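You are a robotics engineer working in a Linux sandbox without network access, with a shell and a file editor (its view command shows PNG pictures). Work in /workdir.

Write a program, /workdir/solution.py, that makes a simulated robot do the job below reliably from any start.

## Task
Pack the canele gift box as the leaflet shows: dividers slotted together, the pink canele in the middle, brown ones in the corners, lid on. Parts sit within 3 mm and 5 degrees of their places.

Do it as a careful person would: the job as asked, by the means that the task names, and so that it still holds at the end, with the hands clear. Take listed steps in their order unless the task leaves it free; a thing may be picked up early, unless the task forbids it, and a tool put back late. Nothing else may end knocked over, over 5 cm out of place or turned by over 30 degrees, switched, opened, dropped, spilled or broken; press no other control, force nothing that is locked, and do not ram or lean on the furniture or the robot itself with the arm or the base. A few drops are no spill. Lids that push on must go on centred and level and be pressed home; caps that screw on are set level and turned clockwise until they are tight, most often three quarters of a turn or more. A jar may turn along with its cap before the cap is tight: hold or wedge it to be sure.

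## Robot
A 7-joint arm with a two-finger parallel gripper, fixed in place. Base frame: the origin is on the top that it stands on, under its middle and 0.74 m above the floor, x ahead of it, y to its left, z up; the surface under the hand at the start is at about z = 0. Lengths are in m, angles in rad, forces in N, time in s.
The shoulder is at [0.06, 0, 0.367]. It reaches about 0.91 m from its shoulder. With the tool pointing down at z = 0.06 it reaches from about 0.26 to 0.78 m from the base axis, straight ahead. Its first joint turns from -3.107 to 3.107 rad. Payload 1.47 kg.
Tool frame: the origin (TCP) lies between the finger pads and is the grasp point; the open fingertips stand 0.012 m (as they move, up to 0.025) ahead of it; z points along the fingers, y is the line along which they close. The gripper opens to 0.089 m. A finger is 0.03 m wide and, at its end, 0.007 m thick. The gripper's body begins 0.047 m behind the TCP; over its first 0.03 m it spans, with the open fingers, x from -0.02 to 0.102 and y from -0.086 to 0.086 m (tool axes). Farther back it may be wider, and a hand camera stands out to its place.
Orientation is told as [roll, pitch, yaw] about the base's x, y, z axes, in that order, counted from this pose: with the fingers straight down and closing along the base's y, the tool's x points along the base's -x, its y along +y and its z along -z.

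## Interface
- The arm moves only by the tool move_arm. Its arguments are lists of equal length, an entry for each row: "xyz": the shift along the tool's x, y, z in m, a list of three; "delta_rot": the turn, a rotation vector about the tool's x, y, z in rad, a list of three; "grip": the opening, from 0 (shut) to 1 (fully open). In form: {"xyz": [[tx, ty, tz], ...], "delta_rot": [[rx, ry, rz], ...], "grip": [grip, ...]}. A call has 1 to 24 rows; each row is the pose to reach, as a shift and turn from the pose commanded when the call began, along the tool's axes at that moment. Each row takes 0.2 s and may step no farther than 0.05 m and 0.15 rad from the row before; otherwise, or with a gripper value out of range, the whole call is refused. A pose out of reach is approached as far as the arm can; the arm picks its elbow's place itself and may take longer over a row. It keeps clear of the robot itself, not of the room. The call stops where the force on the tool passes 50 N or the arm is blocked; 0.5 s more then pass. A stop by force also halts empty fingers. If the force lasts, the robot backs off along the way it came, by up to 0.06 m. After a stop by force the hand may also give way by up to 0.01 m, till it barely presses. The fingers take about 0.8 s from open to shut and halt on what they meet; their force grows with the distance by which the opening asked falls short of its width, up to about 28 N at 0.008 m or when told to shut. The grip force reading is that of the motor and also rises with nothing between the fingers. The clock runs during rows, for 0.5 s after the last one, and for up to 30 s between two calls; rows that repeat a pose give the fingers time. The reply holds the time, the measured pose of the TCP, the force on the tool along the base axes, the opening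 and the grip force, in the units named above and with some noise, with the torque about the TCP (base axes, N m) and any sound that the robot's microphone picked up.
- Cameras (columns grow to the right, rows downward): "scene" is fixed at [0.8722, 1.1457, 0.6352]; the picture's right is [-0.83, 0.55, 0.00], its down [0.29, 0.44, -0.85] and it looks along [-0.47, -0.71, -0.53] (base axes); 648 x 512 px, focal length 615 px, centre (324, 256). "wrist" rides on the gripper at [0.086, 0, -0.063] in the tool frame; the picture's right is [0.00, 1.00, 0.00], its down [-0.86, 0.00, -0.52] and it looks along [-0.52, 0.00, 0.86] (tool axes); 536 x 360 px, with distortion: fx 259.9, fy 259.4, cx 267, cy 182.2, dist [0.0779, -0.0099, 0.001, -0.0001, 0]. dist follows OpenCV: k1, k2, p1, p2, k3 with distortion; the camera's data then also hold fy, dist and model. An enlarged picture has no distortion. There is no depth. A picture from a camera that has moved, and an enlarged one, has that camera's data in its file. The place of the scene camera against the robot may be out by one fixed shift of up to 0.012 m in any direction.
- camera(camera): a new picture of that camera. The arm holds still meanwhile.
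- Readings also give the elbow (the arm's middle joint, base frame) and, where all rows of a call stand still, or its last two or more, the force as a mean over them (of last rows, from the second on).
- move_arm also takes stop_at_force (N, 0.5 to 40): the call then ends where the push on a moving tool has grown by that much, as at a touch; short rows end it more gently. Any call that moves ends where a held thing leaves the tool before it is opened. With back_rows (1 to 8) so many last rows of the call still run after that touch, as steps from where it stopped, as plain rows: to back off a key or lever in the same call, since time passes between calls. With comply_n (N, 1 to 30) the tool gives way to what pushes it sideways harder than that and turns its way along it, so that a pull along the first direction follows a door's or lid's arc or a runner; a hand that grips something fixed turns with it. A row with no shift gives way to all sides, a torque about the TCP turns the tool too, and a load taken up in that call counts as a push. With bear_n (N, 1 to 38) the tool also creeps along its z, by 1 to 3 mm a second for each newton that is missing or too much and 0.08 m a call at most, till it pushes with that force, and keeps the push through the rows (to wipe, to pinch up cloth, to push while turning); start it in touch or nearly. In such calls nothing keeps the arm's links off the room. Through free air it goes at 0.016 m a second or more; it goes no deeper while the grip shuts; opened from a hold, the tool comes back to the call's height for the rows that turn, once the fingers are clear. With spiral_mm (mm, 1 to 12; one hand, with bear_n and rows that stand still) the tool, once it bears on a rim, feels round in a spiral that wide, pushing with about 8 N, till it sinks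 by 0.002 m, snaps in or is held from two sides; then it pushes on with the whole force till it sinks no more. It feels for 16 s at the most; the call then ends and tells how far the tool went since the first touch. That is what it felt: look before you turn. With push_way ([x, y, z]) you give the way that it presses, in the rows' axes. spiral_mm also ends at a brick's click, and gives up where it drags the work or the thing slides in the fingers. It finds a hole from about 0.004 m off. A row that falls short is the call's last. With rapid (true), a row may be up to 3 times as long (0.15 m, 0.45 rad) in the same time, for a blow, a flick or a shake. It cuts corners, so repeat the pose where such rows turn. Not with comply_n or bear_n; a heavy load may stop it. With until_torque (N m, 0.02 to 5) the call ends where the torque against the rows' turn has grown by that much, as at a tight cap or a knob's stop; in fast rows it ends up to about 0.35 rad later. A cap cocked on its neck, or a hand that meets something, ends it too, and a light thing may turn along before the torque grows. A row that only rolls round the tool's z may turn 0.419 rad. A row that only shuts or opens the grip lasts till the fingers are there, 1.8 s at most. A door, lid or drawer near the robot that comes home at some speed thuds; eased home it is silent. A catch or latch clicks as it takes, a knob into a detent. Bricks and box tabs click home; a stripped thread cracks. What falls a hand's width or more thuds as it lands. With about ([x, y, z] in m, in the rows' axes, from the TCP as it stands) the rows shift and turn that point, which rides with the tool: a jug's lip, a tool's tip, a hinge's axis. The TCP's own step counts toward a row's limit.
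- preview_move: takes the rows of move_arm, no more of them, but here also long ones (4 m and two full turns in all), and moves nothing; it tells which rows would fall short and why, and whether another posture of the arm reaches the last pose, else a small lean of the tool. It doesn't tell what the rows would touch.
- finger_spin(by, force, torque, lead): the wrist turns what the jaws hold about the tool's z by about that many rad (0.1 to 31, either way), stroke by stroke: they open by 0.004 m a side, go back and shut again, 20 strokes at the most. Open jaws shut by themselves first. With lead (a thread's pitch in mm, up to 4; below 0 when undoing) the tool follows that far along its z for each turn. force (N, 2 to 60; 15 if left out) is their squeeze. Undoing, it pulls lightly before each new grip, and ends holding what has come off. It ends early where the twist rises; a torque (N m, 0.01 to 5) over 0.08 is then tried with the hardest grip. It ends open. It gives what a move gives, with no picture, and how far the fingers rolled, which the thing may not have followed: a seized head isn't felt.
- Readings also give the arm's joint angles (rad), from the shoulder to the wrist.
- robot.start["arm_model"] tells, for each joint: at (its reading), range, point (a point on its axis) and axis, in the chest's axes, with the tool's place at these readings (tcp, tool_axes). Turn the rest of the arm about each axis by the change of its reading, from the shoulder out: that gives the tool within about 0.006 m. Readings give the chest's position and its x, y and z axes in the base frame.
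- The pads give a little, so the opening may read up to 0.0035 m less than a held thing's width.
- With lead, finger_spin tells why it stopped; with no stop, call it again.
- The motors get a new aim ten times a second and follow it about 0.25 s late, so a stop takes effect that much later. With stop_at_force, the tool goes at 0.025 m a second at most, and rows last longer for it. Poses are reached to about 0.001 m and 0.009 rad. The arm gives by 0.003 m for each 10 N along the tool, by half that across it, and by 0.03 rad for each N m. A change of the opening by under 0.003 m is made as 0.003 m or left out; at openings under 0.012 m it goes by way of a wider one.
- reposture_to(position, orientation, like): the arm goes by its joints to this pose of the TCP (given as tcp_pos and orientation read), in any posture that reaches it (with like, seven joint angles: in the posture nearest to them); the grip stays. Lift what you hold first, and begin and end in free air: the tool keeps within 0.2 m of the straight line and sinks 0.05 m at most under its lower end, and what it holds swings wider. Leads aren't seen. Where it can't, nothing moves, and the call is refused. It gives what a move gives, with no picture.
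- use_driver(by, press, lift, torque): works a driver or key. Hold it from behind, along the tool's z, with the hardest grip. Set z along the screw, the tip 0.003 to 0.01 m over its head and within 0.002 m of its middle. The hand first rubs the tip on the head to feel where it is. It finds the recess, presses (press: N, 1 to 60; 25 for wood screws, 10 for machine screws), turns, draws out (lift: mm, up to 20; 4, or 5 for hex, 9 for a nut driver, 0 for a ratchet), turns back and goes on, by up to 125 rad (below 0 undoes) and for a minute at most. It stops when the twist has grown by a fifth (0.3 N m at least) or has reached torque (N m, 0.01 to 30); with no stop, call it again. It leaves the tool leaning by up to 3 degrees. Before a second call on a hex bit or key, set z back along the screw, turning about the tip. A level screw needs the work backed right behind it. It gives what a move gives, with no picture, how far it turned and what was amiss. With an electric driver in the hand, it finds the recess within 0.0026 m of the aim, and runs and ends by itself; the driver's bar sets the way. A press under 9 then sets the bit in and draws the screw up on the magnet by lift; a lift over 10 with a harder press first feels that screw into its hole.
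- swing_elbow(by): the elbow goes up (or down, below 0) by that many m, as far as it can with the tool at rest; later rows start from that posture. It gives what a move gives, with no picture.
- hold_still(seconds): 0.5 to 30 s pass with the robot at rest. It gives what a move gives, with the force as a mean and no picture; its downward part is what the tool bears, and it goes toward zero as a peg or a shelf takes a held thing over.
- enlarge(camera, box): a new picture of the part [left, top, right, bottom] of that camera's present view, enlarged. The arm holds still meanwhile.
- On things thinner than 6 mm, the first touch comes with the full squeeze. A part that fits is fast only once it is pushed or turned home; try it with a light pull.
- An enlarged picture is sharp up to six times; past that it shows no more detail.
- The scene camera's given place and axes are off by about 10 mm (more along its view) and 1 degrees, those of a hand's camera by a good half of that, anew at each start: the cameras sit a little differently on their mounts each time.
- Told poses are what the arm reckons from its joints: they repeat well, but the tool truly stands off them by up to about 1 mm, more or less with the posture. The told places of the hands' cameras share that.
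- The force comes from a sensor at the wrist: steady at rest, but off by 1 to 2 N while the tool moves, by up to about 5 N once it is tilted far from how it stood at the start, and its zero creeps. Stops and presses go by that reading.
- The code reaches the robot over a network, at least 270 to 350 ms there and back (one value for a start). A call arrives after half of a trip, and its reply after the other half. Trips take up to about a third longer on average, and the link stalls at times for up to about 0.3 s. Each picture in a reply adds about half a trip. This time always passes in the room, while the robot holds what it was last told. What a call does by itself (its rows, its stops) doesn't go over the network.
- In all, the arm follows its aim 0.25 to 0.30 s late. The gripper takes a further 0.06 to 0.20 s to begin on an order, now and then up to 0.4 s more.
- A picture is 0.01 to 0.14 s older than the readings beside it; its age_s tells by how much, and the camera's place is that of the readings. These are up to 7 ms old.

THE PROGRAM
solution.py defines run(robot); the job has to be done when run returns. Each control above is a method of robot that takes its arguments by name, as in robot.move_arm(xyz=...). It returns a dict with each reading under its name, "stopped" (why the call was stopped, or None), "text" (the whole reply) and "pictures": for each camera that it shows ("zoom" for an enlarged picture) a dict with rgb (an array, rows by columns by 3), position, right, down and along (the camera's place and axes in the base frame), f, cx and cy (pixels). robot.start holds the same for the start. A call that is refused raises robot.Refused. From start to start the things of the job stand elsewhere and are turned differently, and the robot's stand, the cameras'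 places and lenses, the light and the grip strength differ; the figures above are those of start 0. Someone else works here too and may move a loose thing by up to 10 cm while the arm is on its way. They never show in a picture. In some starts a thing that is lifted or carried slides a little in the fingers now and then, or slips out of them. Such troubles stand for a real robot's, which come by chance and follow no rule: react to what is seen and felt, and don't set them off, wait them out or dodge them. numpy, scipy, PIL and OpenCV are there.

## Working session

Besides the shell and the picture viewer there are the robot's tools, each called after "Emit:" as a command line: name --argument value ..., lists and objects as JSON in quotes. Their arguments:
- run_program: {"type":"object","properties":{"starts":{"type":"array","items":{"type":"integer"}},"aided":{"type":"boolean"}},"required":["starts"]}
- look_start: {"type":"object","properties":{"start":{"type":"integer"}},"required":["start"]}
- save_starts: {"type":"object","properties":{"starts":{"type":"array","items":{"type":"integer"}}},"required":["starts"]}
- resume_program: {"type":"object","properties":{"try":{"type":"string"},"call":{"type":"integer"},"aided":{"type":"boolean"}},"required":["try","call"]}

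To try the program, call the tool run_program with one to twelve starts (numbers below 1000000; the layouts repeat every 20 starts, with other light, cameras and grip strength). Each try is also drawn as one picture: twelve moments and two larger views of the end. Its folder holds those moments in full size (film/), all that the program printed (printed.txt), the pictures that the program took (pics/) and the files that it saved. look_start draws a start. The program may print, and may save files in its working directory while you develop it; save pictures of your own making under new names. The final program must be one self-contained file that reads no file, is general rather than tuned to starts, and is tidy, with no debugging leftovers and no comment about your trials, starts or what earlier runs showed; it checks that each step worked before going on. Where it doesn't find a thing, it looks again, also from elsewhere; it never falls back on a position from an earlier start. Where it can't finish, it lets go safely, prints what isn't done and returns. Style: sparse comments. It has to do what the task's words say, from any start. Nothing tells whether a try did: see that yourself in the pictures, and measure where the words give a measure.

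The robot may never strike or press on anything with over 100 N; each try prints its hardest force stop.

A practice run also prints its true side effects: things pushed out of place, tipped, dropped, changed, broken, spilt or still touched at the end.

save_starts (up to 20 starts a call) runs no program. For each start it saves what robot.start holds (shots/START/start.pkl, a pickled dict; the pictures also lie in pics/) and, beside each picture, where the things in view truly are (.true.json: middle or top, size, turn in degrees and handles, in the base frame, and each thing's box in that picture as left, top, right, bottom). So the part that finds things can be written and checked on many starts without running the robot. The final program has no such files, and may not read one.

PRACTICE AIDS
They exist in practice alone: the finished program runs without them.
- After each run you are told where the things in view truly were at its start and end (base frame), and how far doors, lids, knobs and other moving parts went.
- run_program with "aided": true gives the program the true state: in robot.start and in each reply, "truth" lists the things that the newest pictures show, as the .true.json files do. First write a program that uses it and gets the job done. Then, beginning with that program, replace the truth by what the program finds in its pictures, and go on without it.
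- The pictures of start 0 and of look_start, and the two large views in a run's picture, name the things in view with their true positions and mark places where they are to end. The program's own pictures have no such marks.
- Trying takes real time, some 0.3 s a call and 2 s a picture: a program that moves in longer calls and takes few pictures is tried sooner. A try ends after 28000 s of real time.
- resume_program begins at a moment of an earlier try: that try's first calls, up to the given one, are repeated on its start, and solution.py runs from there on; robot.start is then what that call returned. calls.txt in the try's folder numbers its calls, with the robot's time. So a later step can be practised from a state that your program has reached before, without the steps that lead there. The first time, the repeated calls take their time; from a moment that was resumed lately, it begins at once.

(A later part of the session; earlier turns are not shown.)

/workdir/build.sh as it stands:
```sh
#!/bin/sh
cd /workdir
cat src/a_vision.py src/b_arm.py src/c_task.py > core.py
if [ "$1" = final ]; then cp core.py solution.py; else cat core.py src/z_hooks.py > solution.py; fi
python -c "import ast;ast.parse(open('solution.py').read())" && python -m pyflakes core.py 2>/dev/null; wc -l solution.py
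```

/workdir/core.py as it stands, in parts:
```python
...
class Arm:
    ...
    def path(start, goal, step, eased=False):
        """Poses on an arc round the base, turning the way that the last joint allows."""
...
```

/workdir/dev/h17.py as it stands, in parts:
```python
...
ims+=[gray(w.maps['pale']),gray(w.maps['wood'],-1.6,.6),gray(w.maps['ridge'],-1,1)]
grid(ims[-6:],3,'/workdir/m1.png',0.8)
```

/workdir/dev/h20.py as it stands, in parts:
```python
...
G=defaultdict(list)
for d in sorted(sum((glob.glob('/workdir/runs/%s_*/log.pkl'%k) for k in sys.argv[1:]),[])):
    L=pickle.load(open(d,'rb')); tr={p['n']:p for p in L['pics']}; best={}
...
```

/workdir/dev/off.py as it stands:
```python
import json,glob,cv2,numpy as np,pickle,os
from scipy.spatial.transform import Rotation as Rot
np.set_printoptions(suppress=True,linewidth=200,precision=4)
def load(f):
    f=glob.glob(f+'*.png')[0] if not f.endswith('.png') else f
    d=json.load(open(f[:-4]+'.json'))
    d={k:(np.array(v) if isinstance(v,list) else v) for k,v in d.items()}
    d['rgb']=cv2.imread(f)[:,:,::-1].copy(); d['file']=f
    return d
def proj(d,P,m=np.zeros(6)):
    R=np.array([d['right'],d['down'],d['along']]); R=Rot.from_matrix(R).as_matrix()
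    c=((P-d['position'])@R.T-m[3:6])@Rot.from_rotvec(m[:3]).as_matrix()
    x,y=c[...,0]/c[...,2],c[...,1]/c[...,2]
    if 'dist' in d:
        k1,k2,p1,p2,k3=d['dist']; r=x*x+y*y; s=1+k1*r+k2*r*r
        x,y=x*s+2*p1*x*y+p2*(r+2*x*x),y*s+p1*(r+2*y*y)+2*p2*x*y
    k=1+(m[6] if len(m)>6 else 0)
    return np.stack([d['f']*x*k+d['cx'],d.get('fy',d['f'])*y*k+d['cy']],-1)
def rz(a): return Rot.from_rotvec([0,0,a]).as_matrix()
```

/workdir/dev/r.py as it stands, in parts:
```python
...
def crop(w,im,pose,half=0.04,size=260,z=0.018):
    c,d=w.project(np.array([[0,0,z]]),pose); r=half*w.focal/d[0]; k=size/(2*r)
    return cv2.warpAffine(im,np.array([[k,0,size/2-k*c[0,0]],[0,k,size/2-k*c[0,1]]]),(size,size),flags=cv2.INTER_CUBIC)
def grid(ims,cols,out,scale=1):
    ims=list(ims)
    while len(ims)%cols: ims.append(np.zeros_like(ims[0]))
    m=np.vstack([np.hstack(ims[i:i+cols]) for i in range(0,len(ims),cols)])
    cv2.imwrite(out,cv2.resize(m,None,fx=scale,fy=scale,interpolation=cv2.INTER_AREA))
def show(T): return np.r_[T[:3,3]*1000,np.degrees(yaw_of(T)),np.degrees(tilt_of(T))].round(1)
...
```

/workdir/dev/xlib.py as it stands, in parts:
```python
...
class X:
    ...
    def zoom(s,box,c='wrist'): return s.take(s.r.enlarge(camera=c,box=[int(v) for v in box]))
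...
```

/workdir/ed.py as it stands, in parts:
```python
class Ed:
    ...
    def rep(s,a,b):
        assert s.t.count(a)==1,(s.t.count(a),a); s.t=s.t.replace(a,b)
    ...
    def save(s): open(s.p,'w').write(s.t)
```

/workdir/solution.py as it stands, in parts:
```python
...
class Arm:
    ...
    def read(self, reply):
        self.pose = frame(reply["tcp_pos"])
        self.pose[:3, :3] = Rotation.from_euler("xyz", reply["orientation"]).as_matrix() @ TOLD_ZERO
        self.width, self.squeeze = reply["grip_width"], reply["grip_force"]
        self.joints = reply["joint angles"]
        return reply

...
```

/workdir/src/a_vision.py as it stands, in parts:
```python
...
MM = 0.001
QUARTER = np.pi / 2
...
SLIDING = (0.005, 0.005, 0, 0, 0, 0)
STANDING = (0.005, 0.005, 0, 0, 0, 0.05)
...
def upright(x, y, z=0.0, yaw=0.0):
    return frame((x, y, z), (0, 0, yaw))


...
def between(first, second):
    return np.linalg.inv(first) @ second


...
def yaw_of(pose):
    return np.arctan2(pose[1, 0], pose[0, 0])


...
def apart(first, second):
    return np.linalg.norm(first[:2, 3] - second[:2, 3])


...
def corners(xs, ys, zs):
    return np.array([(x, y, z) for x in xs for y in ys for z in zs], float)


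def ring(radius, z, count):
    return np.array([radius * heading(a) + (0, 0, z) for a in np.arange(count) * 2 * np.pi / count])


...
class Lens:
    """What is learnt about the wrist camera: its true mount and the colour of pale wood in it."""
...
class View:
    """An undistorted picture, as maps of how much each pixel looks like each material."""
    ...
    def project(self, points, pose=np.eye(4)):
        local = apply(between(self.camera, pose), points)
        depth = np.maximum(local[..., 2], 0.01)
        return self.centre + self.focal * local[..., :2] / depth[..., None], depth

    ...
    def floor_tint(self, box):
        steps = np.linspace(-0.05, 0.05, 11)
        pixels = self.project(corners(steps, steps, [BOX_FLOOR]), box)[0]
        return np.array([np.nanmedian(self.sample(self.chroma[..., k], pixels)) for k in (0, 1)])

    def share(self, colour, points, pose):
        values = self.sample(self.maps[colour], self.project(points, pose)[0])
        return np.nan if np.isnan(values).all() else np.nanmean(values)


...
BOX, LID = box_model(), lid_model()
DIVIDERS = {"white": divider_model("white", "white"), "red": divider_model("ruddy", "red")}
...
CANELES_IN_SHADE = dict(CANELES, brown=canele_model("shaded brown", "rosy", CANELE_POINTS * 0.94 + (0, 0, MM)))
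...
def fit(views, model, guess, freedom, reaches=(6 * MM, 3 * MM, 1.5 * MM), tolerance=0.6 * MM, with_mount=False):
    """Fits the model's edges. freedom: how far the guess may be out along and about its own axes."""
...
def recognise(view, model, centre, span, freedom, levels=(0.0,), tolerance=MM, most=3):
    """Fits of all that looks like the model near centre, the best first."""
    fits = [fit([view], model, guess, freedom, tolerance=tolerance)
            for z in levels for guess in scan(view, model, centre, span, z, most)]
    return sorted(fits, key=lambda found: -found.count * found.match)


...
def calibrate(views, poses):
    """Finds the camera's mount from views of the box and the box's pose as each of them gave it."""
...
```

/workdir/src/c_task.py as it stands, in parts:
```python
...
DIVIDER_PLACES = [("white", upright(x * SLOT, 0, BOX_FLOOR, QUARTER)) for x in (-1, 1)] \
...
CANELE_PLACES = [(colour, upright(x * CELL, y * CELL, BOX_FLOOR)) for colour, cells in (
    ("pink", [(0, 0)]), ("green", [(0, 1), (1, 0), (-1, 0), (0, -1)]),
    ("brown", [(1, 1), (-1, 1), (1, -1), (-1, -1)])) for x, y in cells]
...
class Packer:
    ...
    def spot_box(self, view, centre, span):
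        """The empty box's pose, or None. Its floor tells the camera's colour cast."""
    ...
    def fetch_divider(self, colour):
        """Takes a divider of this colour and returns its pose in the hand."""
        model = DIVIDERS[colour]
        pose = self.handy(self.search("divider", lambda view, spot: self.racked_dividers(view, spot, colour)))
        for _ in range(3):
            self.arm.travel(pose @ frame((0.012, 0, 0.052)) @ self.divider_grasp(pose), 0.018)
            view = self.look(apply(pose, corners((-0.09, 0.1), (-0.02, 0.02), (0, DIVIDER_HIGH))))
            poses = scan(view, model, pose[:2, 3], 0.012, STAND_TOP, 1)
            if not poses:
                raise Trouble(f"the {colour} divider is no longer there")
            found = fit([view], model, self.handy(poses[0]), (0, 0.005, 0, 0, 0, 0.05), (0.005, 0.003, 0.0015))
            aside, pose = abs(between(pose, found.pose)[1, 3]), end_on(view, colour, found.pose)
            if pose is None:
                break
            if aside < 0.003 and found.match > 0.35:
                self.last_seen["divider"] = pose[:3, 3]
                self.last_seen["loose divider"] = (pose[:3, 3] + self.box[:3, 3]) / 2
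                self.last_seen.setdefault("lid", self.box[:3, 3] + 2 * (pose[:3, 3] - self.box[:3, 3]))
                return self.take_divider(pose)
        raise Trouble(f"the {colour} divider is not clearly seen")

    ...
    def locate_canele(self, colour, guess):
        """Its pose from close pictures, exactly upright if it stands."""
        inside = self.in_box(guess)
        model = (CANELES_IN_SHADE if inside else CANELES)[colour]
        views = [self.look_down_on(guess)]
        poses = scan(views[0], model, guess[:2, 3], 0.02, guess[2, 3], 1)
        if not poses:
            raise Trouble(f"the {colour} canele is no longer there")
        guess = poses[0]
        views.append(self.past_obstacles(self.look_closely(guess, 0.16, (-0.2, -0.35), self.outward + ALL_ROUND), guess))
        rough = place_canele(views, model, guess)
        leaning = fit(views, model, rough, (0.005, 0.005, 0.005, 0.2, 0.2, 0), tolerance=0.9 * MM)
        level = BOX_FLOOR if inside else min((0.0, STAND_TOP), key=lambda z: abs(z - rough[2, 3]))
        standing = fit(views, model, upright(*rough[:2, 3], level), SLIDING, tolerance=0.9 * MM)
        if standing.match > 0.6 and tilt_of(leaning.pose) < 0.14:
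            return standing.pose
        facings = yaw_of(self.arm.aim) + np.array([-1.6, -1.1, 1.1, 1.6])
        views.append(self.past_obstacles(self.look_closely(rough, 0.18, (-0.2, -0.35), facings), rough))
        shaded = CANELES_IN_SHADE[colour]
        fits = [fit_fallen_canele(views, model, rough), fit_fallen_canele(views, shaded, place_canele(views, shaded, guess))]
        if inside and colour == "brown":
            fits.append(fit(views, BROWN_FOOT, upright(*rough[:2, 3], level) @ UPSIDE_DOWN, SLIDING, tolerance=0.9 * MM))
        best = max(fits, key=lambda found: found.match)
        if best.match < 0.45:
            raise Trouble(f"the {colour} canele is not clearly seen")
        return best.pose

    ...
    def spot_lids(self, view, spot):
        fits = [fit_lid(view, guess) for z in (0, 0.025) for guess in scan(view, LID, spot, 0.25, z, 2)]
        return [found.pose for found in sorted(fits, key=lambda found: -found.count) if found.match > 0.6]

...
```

```bash
cd /workdir && cp -r src src_v8 && python - <<'E'
from ed import Ed
e=Ed('src/c_task.py')
e.rep("key=lambda found: -found.count) if found.match > 0.6]","key=lambda found: -found.count) if found.match > 0.5]")
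e.rep("if standing.match > 0.6 and","if standing.match > 0.54 and")
e.rep("if aside < 0.003 and found.match > 0.35:","if aside < 0.003 and found.match > 0.3:")
e.save()
E
./build.sh final && python -m pyflakes solution.py; grep -n "#" solution.py | grep -v "^[0-9]*:# ---"; python - <<'E'
import ast,re
s=open('/workdir/solution.py').read()
t=ast.parse(s)
names=[n.name for n in ast.walk(t) if isinstance(n,(ast.FunctionDef,ast.ClassDef))]
names+=[x.id for n in t.body if isinstance(n,ast.Assign) for tt in n.targets for x in ast.walk(tt) if isinstance(x,ast.Name)]
print([n for n in names if len(re.findall(r'\b'+n+r'\b',s))<2])
print([w for w in ('open(','pickle','truth','print(') if w in s], max(map(len,s.split('\n'))))
E
```

```text
1586 solution.py
18:BOX_BASE, BOX_OUTER, BOX_INNER = 0.093, 0.086, 0.081  # half widths
22:LEANING = 0.75  # a divider that is tilted further counts as lying
24:CANELE_PROFILE = ((0.0187, 0.002), (0.01655, 0.032), (0.014, 0.036))  # radius, height
26:STAND_TOP = 0.010  # of the caneles' board and the dividers' rack
30:# How far a guessed pose may be out, along and about its own axes
185:# An edge is (start, end, a point on its brighter side, map). A probe is (map, points, weight).
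283:# In the box's shade a brown canele shows only by its hue, which ends short of its pale rim.
440:    # The end face is darker than the top, so the outermost edge counts and not the strongest.
474:    # Its drawings break up the white, so the foot goes on beyond one end.
485:TOLD_ZERO = np.diag([-1.0, 1.0, -1.0])  # the tool's axes at an orientation reading of zero
487:NECK = 0.247  # from the TCP back to the wrist
666:            # The arm stops up to half a millimetre beside its aim, so readings only trim the reckoning.
681:        # Rows would flip a wrist that comes near to being straight, so the empty hand then goes by its joints.
727:# Places in the box, whose x points away from the leaflet
734:# A fallen divider is laid across a corner of the box, where a finger gets under it.
738:CANELE_HOLD = 0.0285  # the pads begin here, so that they stay above the dividers
741:STOUTER = 0.004  # a canele's foot and its length, against its top
791:    # ------------------------------------------------------------ looking
855:    # ------------------------------------------------------------ room
913:    # ------------------------------------------------------------ the box
1014:    # ------------------------------------------------------------ dividers
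1119:        roll = np.arcsin(face[2, 1]) if along else 0  # at a free end, upright fingers get down to its lower edge
1122:        # Taken from the other end, it has to go by way of the next corner.
1201:                    if short < 0.018:  # it is between its ribs and finds the notches best when it is let go
1232:    # ------------------------------------------------------------ caneles
1314:            # It comes upright by itself from half a radian.
1325:        # Only where a canele has been is there sure to be something under it.
1333:        # A hand that leans far has to point back and aside, or the wrist flips and the elbow swings down.
1426:    # ------------------------------------------------------------ the lid
1547:    # ------------------------------------------------------------ all of it
['run']
['print('] 126
python3.13: No module named pyflakes
```

Emit:
run_program --starts '[200,201,202,203,204,205,206,207,208,209,210,211]' --aided false

```text
start 200: the program ran to its end; ended at 662 s after 378 calls; force stops 0; side effects: none; picture: runs/045_start200/film.png
truly, at the start (base frame, m): paulownia box middle [0.476, 0.33, 0.016], turned 98.0 degrees; box divider middle [0.493, 0.472, 0.023], turned -178.0 degrees; box divider middle [0.492, 0.506, 0.023], turned -178.0 degrees; box divider middle [0.491, 0.54, 0.023], turned -178.0 degrees; box divider middle [0.49, 0.574, 0.023], turned -178.0 degrees; plain canele middle [0.375, 0.005, 0.029], turned 90.0 degrees; plain canele middle [0.375, 0.08, 0.029], turned 107.0 degrees; plain canele middle [0.375, 0.155, 0.029], turned 124.0 degrees; plain canele middle [0.45, 0.005, 0.029], turned 141.0 degrees; matcha canele middle [0.45, 0.08, 0.029], turned 158.0 degrees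; matcha canele middle [0.45, 0.155, 0.029], turned 175.0 degrees; matcha canele middle [0.525, 0.005, 0.029], turned -168.0 degrees; matcha canele middle [0.525, 0.08, 0.029], turned -151.0 degrees; berry canele middle [0.525, 0.155, 0.029], turned -134.0 degrees; wooden box lid middle [0.396, 0.738, 0.036], turned 25.0 degrees; canele box leaflet middle [0.21, 0.372, 0.133], turned 90.0 degrees
truly, at the end (base frame, m): paulownia box middle [0.477, 0.331, 0.016], turned 98.0 degrees; wooden box lid middle [0.479, 0.332, 0.042], turned -82.0 degrees; canele box leaflet middle [0.21, 0.372, 0.133], turned 90.0 degrees; divider board middle [0.492, 0.521, 0.01], turned 91.0 degrees; canele board middle [0.45, 0.08, 0.005], turned 90.0 degrees
The gift box is packed.

start 201: the program ran to its end; ended at 832 s after 465 calls; force stops 0; side effects: none; picture: runs/045_start201/film.png
truly, at the start (base frame, m): paulownia box middle [0.405, 0.373, 0.016], turned 83.0 degrees; box divider middle [0.414, 0.524, 0.023], turned -174.0 degrees; box divider middle [0.41, 0.557, 0.023], turned -174.0 degrees; box divider middle [0.407, 0.591, 0.023], turned -174.0 degrees; box divider middle [0.403, 0.625, 0.023], turned -174.0 degrees; plain canele middle [0.33, 0.045, 0.029], turned 21.0 degrees; plain canele middle [0.325, 0.13, 0.029], turned 107.0 degrees; plain canele middle [0.325, 0.205, 0.029], turned 124.0 degrees; plain canele middle [0.4, 0.055, 0.029], turned 141.0 degrees; matcha canele middle [0.4, 0.13, 0.029], turned 158.0 degrees; matcha canele middle [0.4, 0.205, 0.029], turned 175.0 degrees; matcha canele middle [0.475, 0.055, 0.029], turned -168.0 degrees; matcha canele middle [0.475, 0.13, 0.029], turned -151.0 degrees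; berry canele middle [0.475, 0.205, 0.029], turned -134.0 degrees; wooden box lid middle [0.396, 0.768, 0.036], turned 178.0 degrees; canele board middle [0.4, 0.13, 0.005], turned 90.0 degrees
truly, at the end (base frame, m): paulownia box middle [0.405, 0.373, 0.016], turned 84.0 degrees; wooden box lid middle [0.403, 0.374, 0.042], turned 84.0 degrees; canele box leaflet middle [0.158, 0.382, 0.133], turned 89.0 degrees; divider board middle [0.408, 0.572, 0.01], turned 96.0 degrees; canele board middle [0.4, 0.13, 0.005], turned 90.0 degrees
The gift box is packed.

start 202: the program ran to its end; ended at 615 s after 353 calls; force stops 0; side effects: none; picture: runs/045_start202/film.png
truly, at the start (base frame, m): paulownia box middle [0.405, 0.37, 0.016], turned 90.0 degrees; box divider middle [0.42, 0.529, 0.023], turned -178.0 degrees; box divider middle [0.419, 0.563, 0.023], turned -178.0 degrees; box divider middle [0.418, 0.597, 0.023], turned -178.0 degrees; box divider middle [0.417, 0.631, 0.023], turned -178.0 degrees; plain canele middle [0.325, 0.055, 0.029], turned 90.0 degrees; plain canele middle [0.325, 0.13, 0.029], turned 107.0 degrees; plain canele middle [0.325, 0.205, 0.029], turned 124.0 degrees; plain canele middle [0.4, 0.055, 0.029], turned 141.0 degrees; matcha canele middle [0.4, 0.13, 0.029], turned 158.0 degrees; matcha canele middle [0.4, 0.205, 0.029], turned 175.0 degrees; matcha canele middle [0.443, -0.017, 0.019], turned -98.0 degrees; matcha canele middle [0.475, 0.13, 0.029], turned -151.0 degrees; berry canele middle [0.475, 0.205, 0.029], turned -134.0 degrees; wooden box lid middle [0.312, 0.791, 0.036], turned -15.0 degrees; canele board middle [0.4, 0.13, 0.005], turned 90.0 degrees
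truly, at the end (base frame, m): paulownia box middle [0.406, 0.37, 0.016], turned 90.0 degrees; wooden box lid middle [0.406, 0.371, 0.042], turned 0.0 degrees; canele box leaflet middle [0.16, 0.402, 0.133], turned 88.0 degrees; divider board middle [0.419, 0.579, 0.01], turned 92.0 degrees; canele board middle [0.4, 0.13, 0.005], turned 90.0 degrees
The gift box is packed.

start 203: the program ran to its end; ended at 732 s after 408 calls; force stops 0; side effects: none; picture: runs/045_start203/film.png
truly, at the start (base frame, m): paulownia box middle [0.392, 0.363, 0.016], turned 92.0 degrees; box divider middle [0.4, 0.524, 0.023], turned -180.0 degrees; box divider middle [0.4, 0.558, 0.023], turned -180.0 degrees; box divider middle [0.4, 0.592, 0.023], turned -180.0 degrees; box divider middle [0.4, 0.626, 0.023], turned -180.0 degrees; plain canele middle [0.325, 0.055, 0.029], turned 90.0 degrees; plain canele middle [0.325, 0.13, 0.029], turned 107.0 degrees; plain canele middle [0.325, 0.205, 0.029], turned 124.0 degrees; plain canele middle [0.4, 0.055, 0.029], turned 141.0 degrees; matcha canele middle [0.4, 0.13, 0.029], turned 158.0 degrees; matcha canele middle [0.4, 0.205, 0.029], turned 175.0 degrees; matcha canele middle [0.467, 0.019, 0.029], turned 25.0 degrees; matcha canele middle [0.475, 0.13, 0.029], turned -151.0 degrees; berry canele middle [0.475, 0.205, 0.029], turned -134.0 degrees; wooden box lid middle [0.351, 0.786, 0.036], turned -166.0 degrees; canele board middle [0.4, 0.13, 0.005], turned 90.0 degrees
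truly, at the end (base frame, m): paulownia box middle [0.392, 0.362, 0.016], turned 92.0 degrees; wooden box lid middle [0.392, 0.362, 0.042], turned -178.0 degrees; canele box leaflet middle [0.158, 0.421, 0.133], turned 90.0 degrees; divider board middle [0.4, 0.575, 0.01], turned 90.0 degrees; canele board middle [0.4, 0.13, 0.005], turned 90.0 degrees
The gift box is packed.

start 204: the program ran to its end; ended at 625 s after 341 calls; force stops 0; side effects: none; picture: runs/045_start204/film.png
truly, at the start (base frame, m): paulownia box middle [0.483, 0.333, 0.016], turned 82.0 degrees; box divider middle [0.45, 0.474, 0.023], turned -180.0 degrees; box divider middle [0.45, 0.508, 0.023], turned -180.0 degrees; box divider middle [0.45, 0.542, 0.023], turned -180.0 degrees; box divider middle [0.45, 0.576, 0.023], turned -180.0 degrees; plain canele middle [0.375, 0.005, 0.029], turned 90.0 degrees; plain canele middle [0.375, 0.08, 0.029], turned 107.0 degrees; plain canele middle [0.375, 0.155, 0.029], turned 124.0 degrees; plain canele middle [0.45, 0.005, 0.029], turned 141.0 degrees; matcha canele middle [0.45, 0.08, 0.029], turned 158.0 degrees; matcha canele middle [0.45, 0.155, 0.029], turned 175.0 degrees; matcha canele middle [0.49, -0.064, 0.019], turned -32.0 degrees; matcha canele middle [0.525, 0.08, 0.029], turned -151.0 degrees; berry canele middle [0.525, 0.155, 0.029], turned -134.0 degrees; wooden box lid middle [0.359, 0.737, 0.036], turned 91.0 degrees; canele board middle [0.45, 0.08, 0.005], turned 90.0 degrees
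truly, at the end (base frame, m): paulownia box middle [0.483, 0.336, 0.016], turned 83.0 degrees; wooden box lid middle [0.483, 0.336, 0.042], turned -7.0 degrees; canele box leaflet middle [0.214, 0.38, 0.133], turned 90.0 degrees; divider board middle [0.45, 0.524, 0.01], turned 90.0 degrees; canele board middle [0.45, 0.08, 0.005], turned 90.0 degrees
The gift box is packed.

start 205: the program ran to its end; ended at 689 s after 383 calls; force stops 0; side effects: none; picture: runs/045_start205/film.png
truly, at the start (base frame, m): paulownia box middle [0.364, 0.336, 0.016], turned 99.0 degrees; box divider middle [0.35, 0.474, 0.023], turned -180.0 degrees; box divider middle [0.35, 0.508, 0.023], turned -180.0 degrees; box divider middle [0.35, 0.542, 0.023], turned -180.0 degrees; box divider middle [0.35, 0.576, 0.023], turned -180.0 degrees; plain canele middle [0.275, 0.005, 0.029], turned 90.0 degrees; plain canele middle [0.275, 0.08, 0.029], turned 107.0 degrees; plain canele middle [0.275, 0.155, 0.029], turned 124.0 degrees; plain canele middle [0.35, 0.005, 0.029], turned 141.0 degrees; matcha canele middle [0.35, 0.08, 0.029], turned 158.0 degrees; matcha canele middle [0.356, 0.183, 0.029], turned 40.0 degrees; matcha canele middle [0.419, -0.022, 0.029], turned -79.0 degrees; matcha canele middle [0.425, 0.08, 0.029], turned -151.0 degrees; berry canele middle [0.425, 0.155, 0.029], turned -134.0 degrees; wooden box lid middle [0.315, 0.73, 0.036], turned -77.0 degrees; canele board middle [0.35, 0.08, 0.005], turned 90.0 degrees
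truly, at the end (base frame, m): paulownia box middle [0.364, 0.336, 0.016], turned 99.0 degrees; wooden box lid middle [0.364, 0.337, 0.042], turned -171.0 degrees; canele box leaflet middle [0.118, 0.38, 0.133], turned 89.0 degrees; divider board middle [0.349, 0.524, 0.01], turned 90.0 degrees; canele board middle [0.35, 0.08, 0.005], turned 90.0 degrees
The gift box is packed.

start 206: the program ran to its end; ended at 600 s after 338 calls; force stops 0; side effects: none; picture: runs/045_start206/film.png
truly, at the start (base frame, m): paulownia box middle [0.368, -0.415, 0.016], turned -1.0 degrees; box divider middle [0.524, -0.4, 0.023], turned 90.0 degrees; box divider middle [0.558, -0.4, 0.023], turned 90.0 degrees; box divider middle [0.592, -0.4, 0.023], turned 90.0 degrees; box divider middle [0.626, -0.4, 0.023], turned 90.0 degrees; plain canele middle [0.055, -0.325, 0.029], turned 0.0 degrees; plain canele middle [0.13, -0.325, 0.029], turned 17.0 degrees; plain canele middle [0.205, -0.325, 0.029], turned 34.0 degrees; plain canele middle [0.055, -0.4, 0.029], turned 51.0 degrees; matcha canele middle [0.13, -0.4, 0.029], turned 68.0 degrees; matcha canele middle [0.205, -0.4, 0.029], turned 85.0 degrees; matcha canele middle [0.055, -0.475, 0.029], turned 102.0 degrees; matcha canele middle [0.13, -0.475, 0.029], turned 119.0 degrees; berry canele middle [0.205, -0.475, 0.029], turned 136.0 degrees; wooden box lid middle [0.753, -0.341, 0.036], turned -88.0 degrees; canele board middle [0.13, -0.4, 0.005], turned 0.0 degrees
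truly, at the end (base frame, m): paulownia box middle [0.369, -0.416, 0.016], turned -1.0 degrees; wooden box lid middle [0.368, -0.416, 0.042], turned 179.0 degrees; canele box leaflet middle [0.322, -0.159, 0.133], turned -1.0 degrees; divider board middle [0.576, -0.4, 0.01], turned 1.0 degrees; canele board middle [0.13, -0.4, 0.005], turned 0.0 degrees
The gift box is packed.

start 207: the program ran to its end; ended at 597 s after 336 calls; force stops 0; side effects: none; picture: runs/045_start207/film.png
truly, at the start (base frame, m): paulownia box middle [0.354, 0.384, 0.016], turned 80.0 degrees; box divider middle [0.363, 0.526, 0.023], turned -179.0 degrees; box divider middle [0.363, 0.56, 0.023], turned -179.0 degrees; box divider middle [0.362, 0.594, 0.023], turned -179.0 degrees; box divider middle [0.361, 0.628, 0.023], turned -179.0 degrees; plain canele middle [0.275, 0.055, 0.029], turned 90.0 degrees; plain canele middle [0.275, 0.13, 0.029], turned 107.0 degrees; plain canele middle [0.275, 0.205, 0.029], turned 124.0 degrees; plain canele middle [0.35, 0.055, 0.029], turned 141.0 degrees; matcha canele middle [0.35, 0.13, 0.029], turned 158.0 degrees; matcha canele middle [0.35, 0.205, 0.029], turned 175.0 degrees; matcha canele middle [0.425, 0.055, 0.029], turned -168.0 degrees; matcha canele middle [0.425, 0.13, 0.029], turned -151.0 degrees; berry canele middle [0.425, 0.205, 0.029], turned -134.0 degrees; wooden box lid middle [0.274, 0.785, 0.036], turned 22.0 degrees; canele box leaflet middle [0.11, 0.391, 0.133], turned 92.0 degrees
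truly, at the end (base frame, m): paulownia box middle [0.353, 0.385, 0.016], turned 80.0 degrees; wooden box lid middle [0.353, 0.384, 0.042], turned -10.0 degrees; canele box leaflet middle [0.11, 0.391, 0.133], turned 92.0 degrees; divider board middle [0.362, 0.576, 0.01], turned 91.0 degrees; canele board middle [0.35, 0.13, 0.005], turned 90.0 degrees
The gift box is packed.

start 208: the program ran to its end; ended at 1056 s after 615 calls; force stops 0; side effects: none; picture: runs/045_start208/film.png
truly, at the start (base frame, m): paulownia box middle [0.463, 0.316, 0.016], turned 91.0 degrees; box divider middle [0.462, 0.474, 0.023], turned 179.0 degrees; box divider middle [0.463, 0.508, 0.023], turned 179.0 degrees; box divider middle [0.463, 0.542, 0.023], turned 179.0 degrees; box divider middle [0.463, 0.576, 0.023], turned 179.0 degrees; plain canele middle [0.375, 0.005, 0.029], turned 90.0 degrees; plain canele middle [0.375, 0.08, 0.029], turned 107.0 degrees; plain canele middle [0.375, 0.155, 0.029], turned 124.0 degrees; plain canele middle [0.45, 0.005, 0.029], turned 141.0 degrees; matcha canele middle [0.45, 0.08, 0.029], turned 158.0 degrees; matcha canele middle [0.46, 0.166, 0.029], turned 45.0 degrees; matcha canele middle [0.525, 0.005, 0.029], turned -168.0 degrees; matcha canele middle [0.525, 0.08, 0.029], turned -151.0 degrees; berry canele middle [0.525, 0.155, 0.029], turned -134.0 degrees; wooden box lid middle [0.409, 0.735, 0.036], turned -174.0 degrees; canele board middle [0.45, 0.08, 0.005], turned 90.0 degrees
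truly, at the end (base frame, m): paulownia box middle [0.461, 0.317, 0.016], turned 92.0 degrees; wooden box lid middle [0.462, 0.317, 0.042], turned -178.0 degrees; canele box leaflet middle [0.217, 0.326, 0.133], turned 89.0 degrees; divider board middle [0.463, 0.519, 0.01], turned 89.0 degrees; canele board middle [0.45, 0.08, 0.005], turned 90.0 degrees
The gift box is packed.

start 209: the program ran to its end; ended at 644 s after 357 calls; force stops 0; side effects: none; picture: runs/045_start209/film.png
truly, at the start (base frame, m): paulownia box middle [0.371, 0.325, 0.016], turned 86.0 degrees; box divider middle [0.367, 0.477, 0.023], turned -179.0 degrees; box divider middle [0.367, 0.511, 0.023], turned -179.0 degrees; box divider middle [0.366, 0.545, 0.023], turned -179.0 degrees; box divider middle [0.365, 0.579, 0.023], turned -179.0 degrees; plain canele middle [0.274, -0.015, 0.029], turned 77.0 degrees; plain canele middle [0.275, 0.08, 0.029], turned 107.0 degrees; plain canele middle [0.275, 0.155, 0.029], turned 124.0 degrees; plain canele middle [0.35, 0.005, 0.029], turned 141.0 degrees; matcha canele middle [0.35, 0.08, 0.029], turned 158.0 degrees; matcha canele middle [0.35, 0.155, 0.029], turned 175.0 degrees; matcha canele middle [0.425, 0.005, 0.029], turned -168.0 degrees; matcha canele middle [0.425, 0.08, 0.029], turned -151.0 degrees; berry canele middle [0.425, 0.155, 0.029], turned -134.0 degrees; wooden box lid middle [0.441, 0.733, 0.036], turned -87.0 degrees; canele box leaflet middle [0.127, 0.425, 0.133], turned 92.0 degrees
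truly, at the end (base frame, m): paulownia box middle [0.372, 0.325, 0.016], turned 86.0 degrees; wooden box lid middle [0.372, 0.324, 0.042], turned -93.0 degrees; canele box leaflet middle [0.127, 0.425, 0.133], turned 92.0 degrees; divider board middle [0.366, 0.528, 0.01], turned 91.0 degrees; canele board middle [0.35, 0.08, 0.005], turned 90.0 degrees
The gift box is packed.

start 210: the program ran to its end; ended at 770 s after 473 calls; force stops 0; side effects: none; picture: runs/045_start210/film.png
truly, at the start (base frame, m): paulownia box middle [0.462, 0.313, 0.016], turned 95.0 degrees; box divider middle [0.436, 0.475, 0.023], turned 172.0 degrees; box divider middle [0.441, 0.509, 0.023], turned 172.0 degrees; box divider middle [0.445, 0.542, 0.023], turned 172.0 degrees; box divider middle [0.45, 0.576, 0.023], turned 172.0 degrees; plain canele middle [0.375, 0.005, 0.029], turned 90.0 degrees; plain canele middle [0.375, 0.08, 0.029], turned 107.0 degrees; plain canele middle [0.375, 0.155, 0.029], turned 124.0 degrees; plain canele middle [0.45, 0.005, 0.029], turned 141.0 degrees; matcha canele middle [0.45, 0.08, 0.029], turned 158.0 degrees; matcha canele middle [0.45, 0.155, 0.029], turned 175.0 degrees; matcha canele middle [0.524, -0.024, 0.029], turned -21.0 degrees; matcha canele middle [0.525, 0.08, 0.029], turned -151.0 degrees; berry canele middle [0.525, 0.155, 0.029], turned -134.0 degrees; wooden box lid middle [0.423, 0.749, 0.036], turned 52.0 degrees; canele box leaflet middle [0.212, 0.391, 0.133], turned 89.0 degrees
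truly, at the end (base frame, m): paulownia box middle [0.463, 0.314, 0.016], turned 96.0 degrees; wooden box lid middle [0.464, 0.314, 0.042], turned 96.0 degrees; canele box leaflet middle [0.212, 0.391, 0.133], turned 89.0 degrees; divider board middle [0.443, 0.524, 0.01], turned 81.0 degrees; canele board middle [0.45, 0.08, 0.005], turned 90.0 degrees
The gift box is packed.

start 211: the program ran to its end; ended at 681 s after 370 calls; force stops 0; side effects: none; picture: runs/045_start211/film.png
truly, at the start (base frame, m): paulownia box middle [0.402, 0.385, 0.016], turned 95.0 degrees; box divider middle [0.386, 0.53, 0.023], turned 173.0 degrees; box divider middle [0.39, 0.564, 0.023], turned 173.0 degrees; box divider middle [0.394, 0.598, 0.023], turned 173.0 degrees; box divider middle [0.398, 0.632, 0.023], turned 173.0 degrees; plain canele middle [0.325, 0.055, 0.029], turned 90.0 degrees; plain canele middle [0.325, 0.13, 0.029], turned 107.0 degrees; plain canele middle [0.325, 0.205, 0.029], turned 124.0 degrees; plain canele middle [0.4, 0.055, 0.029], turned 141.0 degrees; matcha canele middle [0.4, 0.13, 0.029], turned 158.0 degrees; matcha canele middle [0.4, 0.205, 0.029], turned 175.0 degrees; matcha canele middle [0.456, -0.023, 0.017], turned 165.0 degrees; matcha canele middle [0.475, 0.13, 0.029], turned -151.0 degrees; berry canele middle [0.475, 0.205, 0.029], turned -134.0 degrees; wooden box lid middle [0.407, 0.77, 0.036], turned 92.0 degrees; canele box leaflet middle [0.159, 0.408, 0.133], turned 88.0 degrees
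truly, at the end (base frame, m): paulownia box middle [0.403, 0.384, 0.016], turned 95.0 degrees; wooden box lid middle [0.404, 0.385, 0.042], turned 95.0 degrees; canele box leaflet middle [0.159, 0.408, 0.133], turned 88.0 degrees; divider board middle [0.392, 0.581, 0.01], turned 83.0 degrees; canele board middle [0.4, 0.13, 0.005], turned 90.0 degrees
The gift box is packed.
```

```bash
cd /workdir && ls runs/045_start208 runs/045_start208/film; ls runs/045_start208/pics | wc -l; ls runs/045_start208/pics | tail -20; head -5 runs/045_start208/calls.txt; tail -30 runs/045_start208/calls.txt | cut -c1-200; cat runs/045_start208/printed.txt; cat runs/045_start208/pics/$(ls runs/045_start208/pics | grep json | tail -1)
```

```text
runs/045_start208:
calls.txt
film
film.png
pics
printed.txt
solution.py

runs/045_start208/film:
00_0s.png
01_41s.png
02_79s.png
03_132s.png
04_186s.png
05_258s.png
06_358s.png
07_495s.png
08_644s.png
09_792s.png
10_928s.png
11_1056s.png
304
640_zoom.json
640_zoom.png
642_zoom.json
642_zoom.png
644_zoom.json
644_zoom.png
647_zoom.json
647_zoom.png
650_zoom.json
650_zoom.png
652_zoom.json
652_zoom.png
655_zoom.json
655_zoom.png
663_zoom.json
663_zoom.png
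665_zoom.json
665_zoom.png
673_zoom.json
673_zoom.png
1 1.0 s move_arm
2 5.0 s reposture_to
3 5.3 s enlarge
4 8.5 s move_arm
5 8.9 s enlarge
586 1002.5 s move_arm
587 1002.8 s enlarge
588 1004.5 s move_arm
589 1006.8 s reposture_to
590 1007.1 s enlarge
591 1009.0 s move_arm
592 1011.1 s reposture_to
593 1011.5 s enlarge
594 1014.2 s reposture_to
595 1014.5 s enlarge
596 1016.8 s move_arm
597 1019.1 s reposture_to
598 1019.4 s enlarge
599 1021.2 s move_arm
600 1023.7 s move_arm
601 1025.2 s move_arm
602 1027.0 s move_arm
603 1028.5 s move_arm
604 1032.2 s move_arm
605 1032.6 s enlarge
606 1036.4 s move_arm
607 1036.8 s enlarge
608 1038.0 s move_arm
609 1042.9 s move_arm
610 1046.2 s move_arm
611 1047.7 s move_arm
612 1049.2 s move_arm
613 1052.8 s move_arm
614 1055.8 s reposture_to
615 1056.1 s enlarge
The gift box is packed.
{"position": [0.4614, 0.3169, 0.33], "right": [0.0396, -0.9993, 0.0021], "down": [-0.9801, -0.0384, 0.1951], "along": [-0.1949, -0.0098, -0.9808], "f": 353.1, "cx": 267.3, "cy": 240.2, "age_s": 0.024}
```

```bash
cd /workdir && cat dev/r.py
```

```text
import sys; sys.path.insert(0,'/workdir/dev'); sys.path.insert(0,'/workdir')
from off import *
from core import *
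import core
class Run:
    def __init__(s,name):
        s.dir=glob.glob('/workdir/runs/'+name)[0]; s.log=pickle.load(open(s.dir+'/log.pkl','rb'))
        s.lens=Lens()
        if s.log['lens']: s.lens.mount,s.lens.tint=s.log['lens']
        fs=sorted(glob.glob(s.dir+'/pics/*zoom.png'),key=lambda f:int(os.path.basename(f).split('_')[0]))
        sc=json.load(open(s.dir+'/pics/000_scene.json'))['position'] if os.path.exists(s.dir+'/pics/000_scene.json') else [9,9,9]
        fs=[f for f in fs if np.linalg.norm(np.array(json.load(open(f[:-4]+'.json'))['position'])-sc)>0.01]
        fs=fs[len(fs)-len(s.log['pics']):]
        s.pics={p['n']:dict(p,file=f) for p,f in zip(s.log['pics'],fs)}
    def view(s,n):
        p=s.pics[n]; d=load(p['file']); w=View(d,s.lens); w.rgb=d['rgb']; w.truth=p['truth']; w.hand=p['hand']; w.box=p['box']; w.n=n; w.width=p['width']
        for k in (-1,1): w=w.without(finger_points(p['width'],k),p['hand'])
        return w
    def fits(s,who=None,model=None):
        return [f for f in s.log['fits'] if (who is None or f['who']==who) and (model is None or f['model'].startswith(model))]
def draw(w,model=None,pose=None,reach=0.0015,img=None):
    im=(np.ascontiguousarray(w.rgb[:,:,::-1]) if img is None else img).copy()
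    cs,_=cv2.findContours(w.hidden,cv2.RETR_LIST,cv2.CHAIN_APPROX_SIMPLE); cv2.drawContours(im,cs,-1,(255,255,0),1)
    if model is not None:
        for a,b,_,c in model.edges(between(pose,w.camera)[:3,3]):
            p=w.project(np.array([a,b]),pose)[0]; cv2.line(im,tuple((p[0]*16).astype(int)),tuple((p[1]*16).astype(int)),(255,0,0),1,cv2.LINE_AA,4)
        P,e,n,_=trace(w,model,pose,reach)
        for q in e: cv2.circle(im,tuple((q*16).astype(int)),16,(0,255,0),-1,cv2.LINE_AA,4)
    return im
def gray(m,lo=0,hi=1): return cv2.cvtColor((np.clip((m-lo)/(hi-lo),0,1)*255).astype(np.uint8),cv2.COLOR_GRAY2BGR)
def crop(w,im,pose,half=0.04,size=260,z=0.018):
    c,d=w.project(np.array([[0,0,z]]),pose); r=half*w.focal/d[0]; k=size/(2*r)
    return cv2.warpAffine(im,np.array([[k,0,size/2-k*c[0,0]],[0,k,size/2-k*c[0,1]]]),(size,size),flags=cv2.INTER_CUBIC)
def grid(ims,cols,out,scale=1):
    ims=list(ims)
    while len(ims)%cols: ims.append(np.zeros_like(ims[0]))
    m=np.vstack([np.hstack(ims[i:i+cols]) for i in range(0,len(ims),cols)])
    cv2.imwrite(out,cv2.resize(m,None,fx=scale,fy=scale,interpolation=cv2.INTER_AREA))
def show(T): return np.r_[T[:3,3]*1000,np.degrees(yaw_of(T)),np.degrees(tilt_of(T))].round(1)
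def tru(w,name): return [t for t in w.truth if t['name']==name]
TN={"pink":"berry canele","green":"matcha canele","brown":"plain canele"}
```

View /workdir/runs/045_start208/film.png

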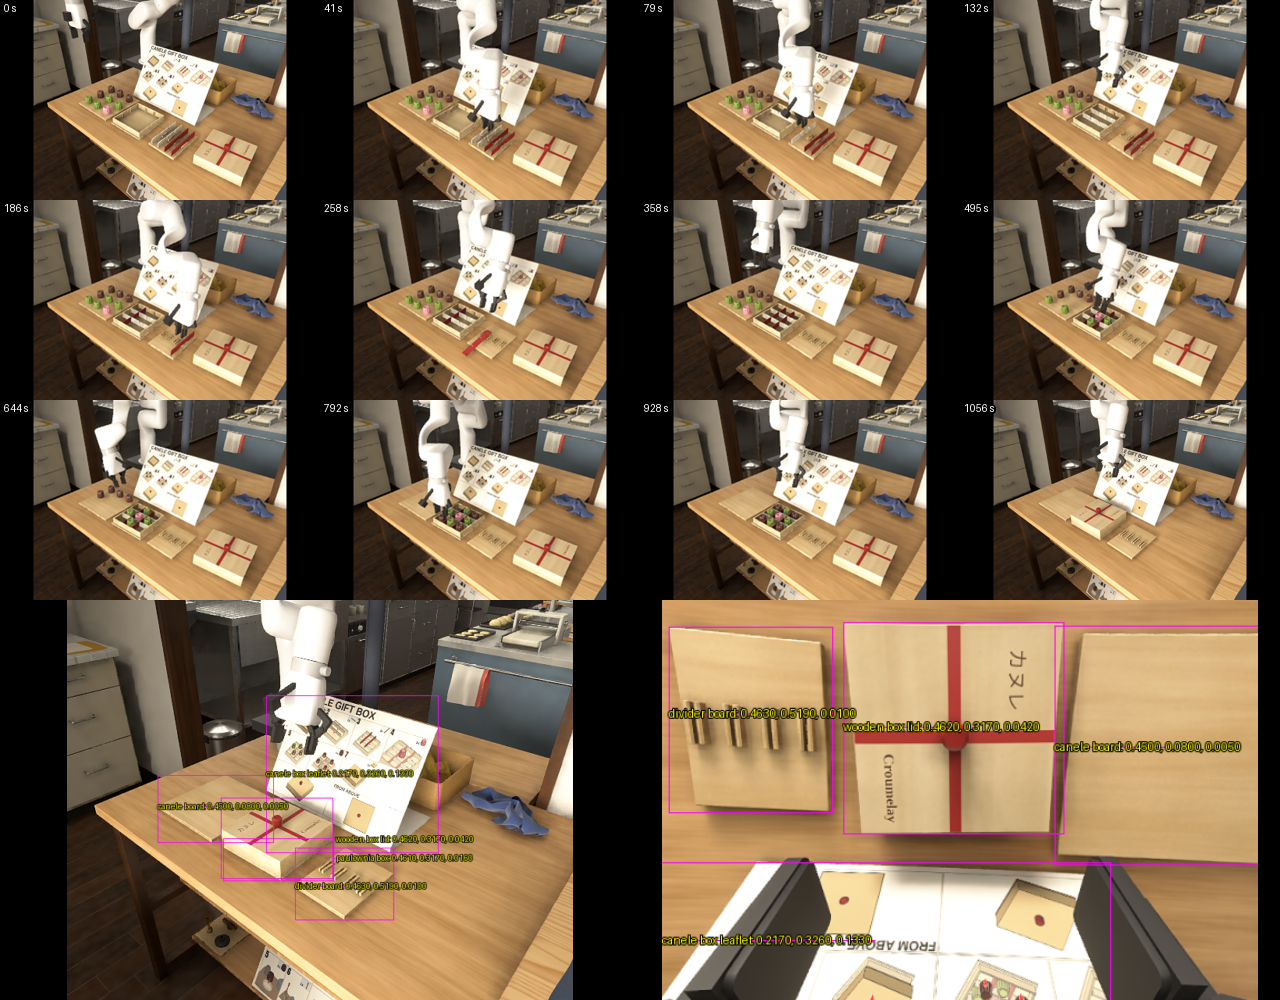

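```bash
cd /workdir && cat > dev/fin.py <<'E'
import sys; sys.path.insert(0,'/workdir/dev')
from r import *
tiles=[]
for d in sorted(glob.glob('/workdir/runs/%s_*'%sys.argv[1])):
    fs=sorted(glob.glob(d+'/pics/*zoom.png'),key=lambda f:int(os.path.basename(f).split('_')[0]))
    J=[json.load(open(f[:-4]+'.json')) for f in fs]
    lens=Lens(); P=Packer.__new__(Packer); P.lens=lens
    def V(i):
        p=load(fs[i]); w=View(p,lens); w.rgb=p['rgb']; return w
    end=np.array(J[-1]['position'][:2])
    wide=[i for i,j in enumerate(J) if j['position'][2]>0.37]
    i0=min(i for i in range(len(J)) if i not in wide)
    w=V(i0-1); c=w.told[:3,3]; 
    b=P.spot_box(w,end,0.2)
    views=[V(i) for i in range(i0,i0+5)]
    poses=[P.spot_box(v,b[:2,3],0.04) for v in views]
    ok=[k for k,p in enumerate(poses) if p is not None]
    box,m=calibrate([views[k] for k in ok],[poses[k] for k in ok]); lens.tint=views[1].floor_tint(box)
    ins=[i for i,j in enumerate(J) if abs(j['position'][2]-0.28)<0.004 and np.linalg.norm(j['position'][:2]-end)<0.012]
    w=V(ins[-1])
    B=recognise(w,BOX,end,0.02,STANDING,tolerance=0.7*MM,most=5)
    B=B[0] if B else fit([w],BOX,box,STANDING)
    Bp=upright(*B.pose[:2,3],0,yaw_of(B.pose))
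    # side with the white dividers along its y
    Bp=max((Bp,Bp@upright(0,0,0,QUARTER)),key=lambda b:sum(w.share('ruddy',corners(np.linspace(-.07,.07,9),[0],[.025]),b@pl) for c,pl in DIVIDER_PLACES[2:]))
    im=np.ascontiguousarray(w.rgb[:,:,::-1]); dv=[];cn=[]
    for c,pl in DIVIDER_PLACES:
        f=fit([w],DIVIDERS[c],Bp@pl,(0.001,0.003,0,0,0,0.02),(0.003,0.0015),MM); o=between(Bp@pl,f.pose); dv.append((abs(o[1,3])*1e3,abs(np.degrees(yaw_of(o)))))
    for c,pl in CANELE_PLACES:
        f=fit([w],CANELES_IN_SHADE[c],Bp@pl,SLIDING,tolerance=MM); cn.append(apart(f.pose,Bp@pl)*1e3)
        q=w.project(ring(0.003,0.036,16),Bp@pl)[0]; cv2.polylines(im,[(q*16).astype(np.int32)],True,(255,255,0),1,cv2.LINE_AA,4)
    print(d[-3:],'cal %.2f box m%.2f'%(m,B.match),show(Bp)[:2],'div max %.1f mm %.1f deg'%tuple(np.max(dv,0)),'can',np.round(cn,1),'pics after',len(J)-1-ins[-1])
    t=crop(w,im,Bp,0.1,380,0.032); cv2.putText(t,d[-3:],(2,14),0,0.55,(0,0,0),2); tiles.append(t)
grid(tiles,4,'/workdir/m1.png')
E
python dev/fin.py 045
```

```text
200 cal 0.90 box m1.00 [478.1 331.5] div max 1.5 mm 0.1 deg can [0.8 1.3 1.7 1.8 2.8 1.8 2.2 3.2 3.1] pics after 5
201 cal 0.92 box m1.00 [404.  372.5] div max 1.2 mm 0.2 deg can [1.2 3.8 1.6 3.1 1.1 4.  3.6 1.7 1.6] pics after 5
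202 cal 0.94 box m1.00 [406.3 370.4] div max 1.0 mm 0.2 deg can [1.  1.6 2.  1.4 3.4 2.  1.8 2.9 2.6] pics after 5
203 cal 0.94 box m1.00 [392.1 362. ] div max 1.0 mm 0.2 deg can [0.7 2.  2.2 1.7 3.1 4.2 2.3 3.1 4.4] pics after 5
204 cal 0.94 box m1.00 [483.9 335.7] div max 0.8 mm 0.3 deg can [0.8 4.1 1.8 2.5 2.  3.2 3.1 1.9 1.9] pics after 5
205 cal 0.94 box m1.00 [364.4 335.9] div max 1.3 mm 0.2 deg can [0.3 2.3 2.8 1.1 3.4 2.7 2.  2.4 3. ] pics after 5
206 cal 0.87 box m1.00 [ 368.5 -416.1] div max 0.9 mm 0.1 deg can [0.7 1.8 1.4 3.5 2.2 2.2 2.1 1.5 2.2] pics after 5
207 cal 0.84 box m1.00 [353.1 384.1] div max 1.1 mm 0.3 deg can [1.  4.  1.7 5.1 1.5 4.4 2.4 1.8 2.6] pics after 5
208 cal 0.81 box m1.00 [461.6 316.6] div max 1.0 mm 0.3 deg can [1.1 1.3 2.3 2.6 1.4 1.7 2.1 2.4 3.9] pics after 5
209 cal 0.90 box m1.00 [372.2 324.6] div max 1.1 mm 0.2 deg can [0.7 2.6 2.1 3.3 2.2 3.1 2.8 2.  2.3] pics after 5
210 cal 0.79 box m1.00 [463.6 313.7] div max 1.2 mm 0.2 deg can [0.7 2.2 3.  1.9 2.8 2.7 2.1 2.6 3.4] pics after 5
211 cal 0.95 box m1.00 [404.2 384.7] div max 1.3 mm 0.1 deg can [0.7 2.8 1.8 1.6 3.1 1.6 2.7 2.6 2.5] pics after 5
```

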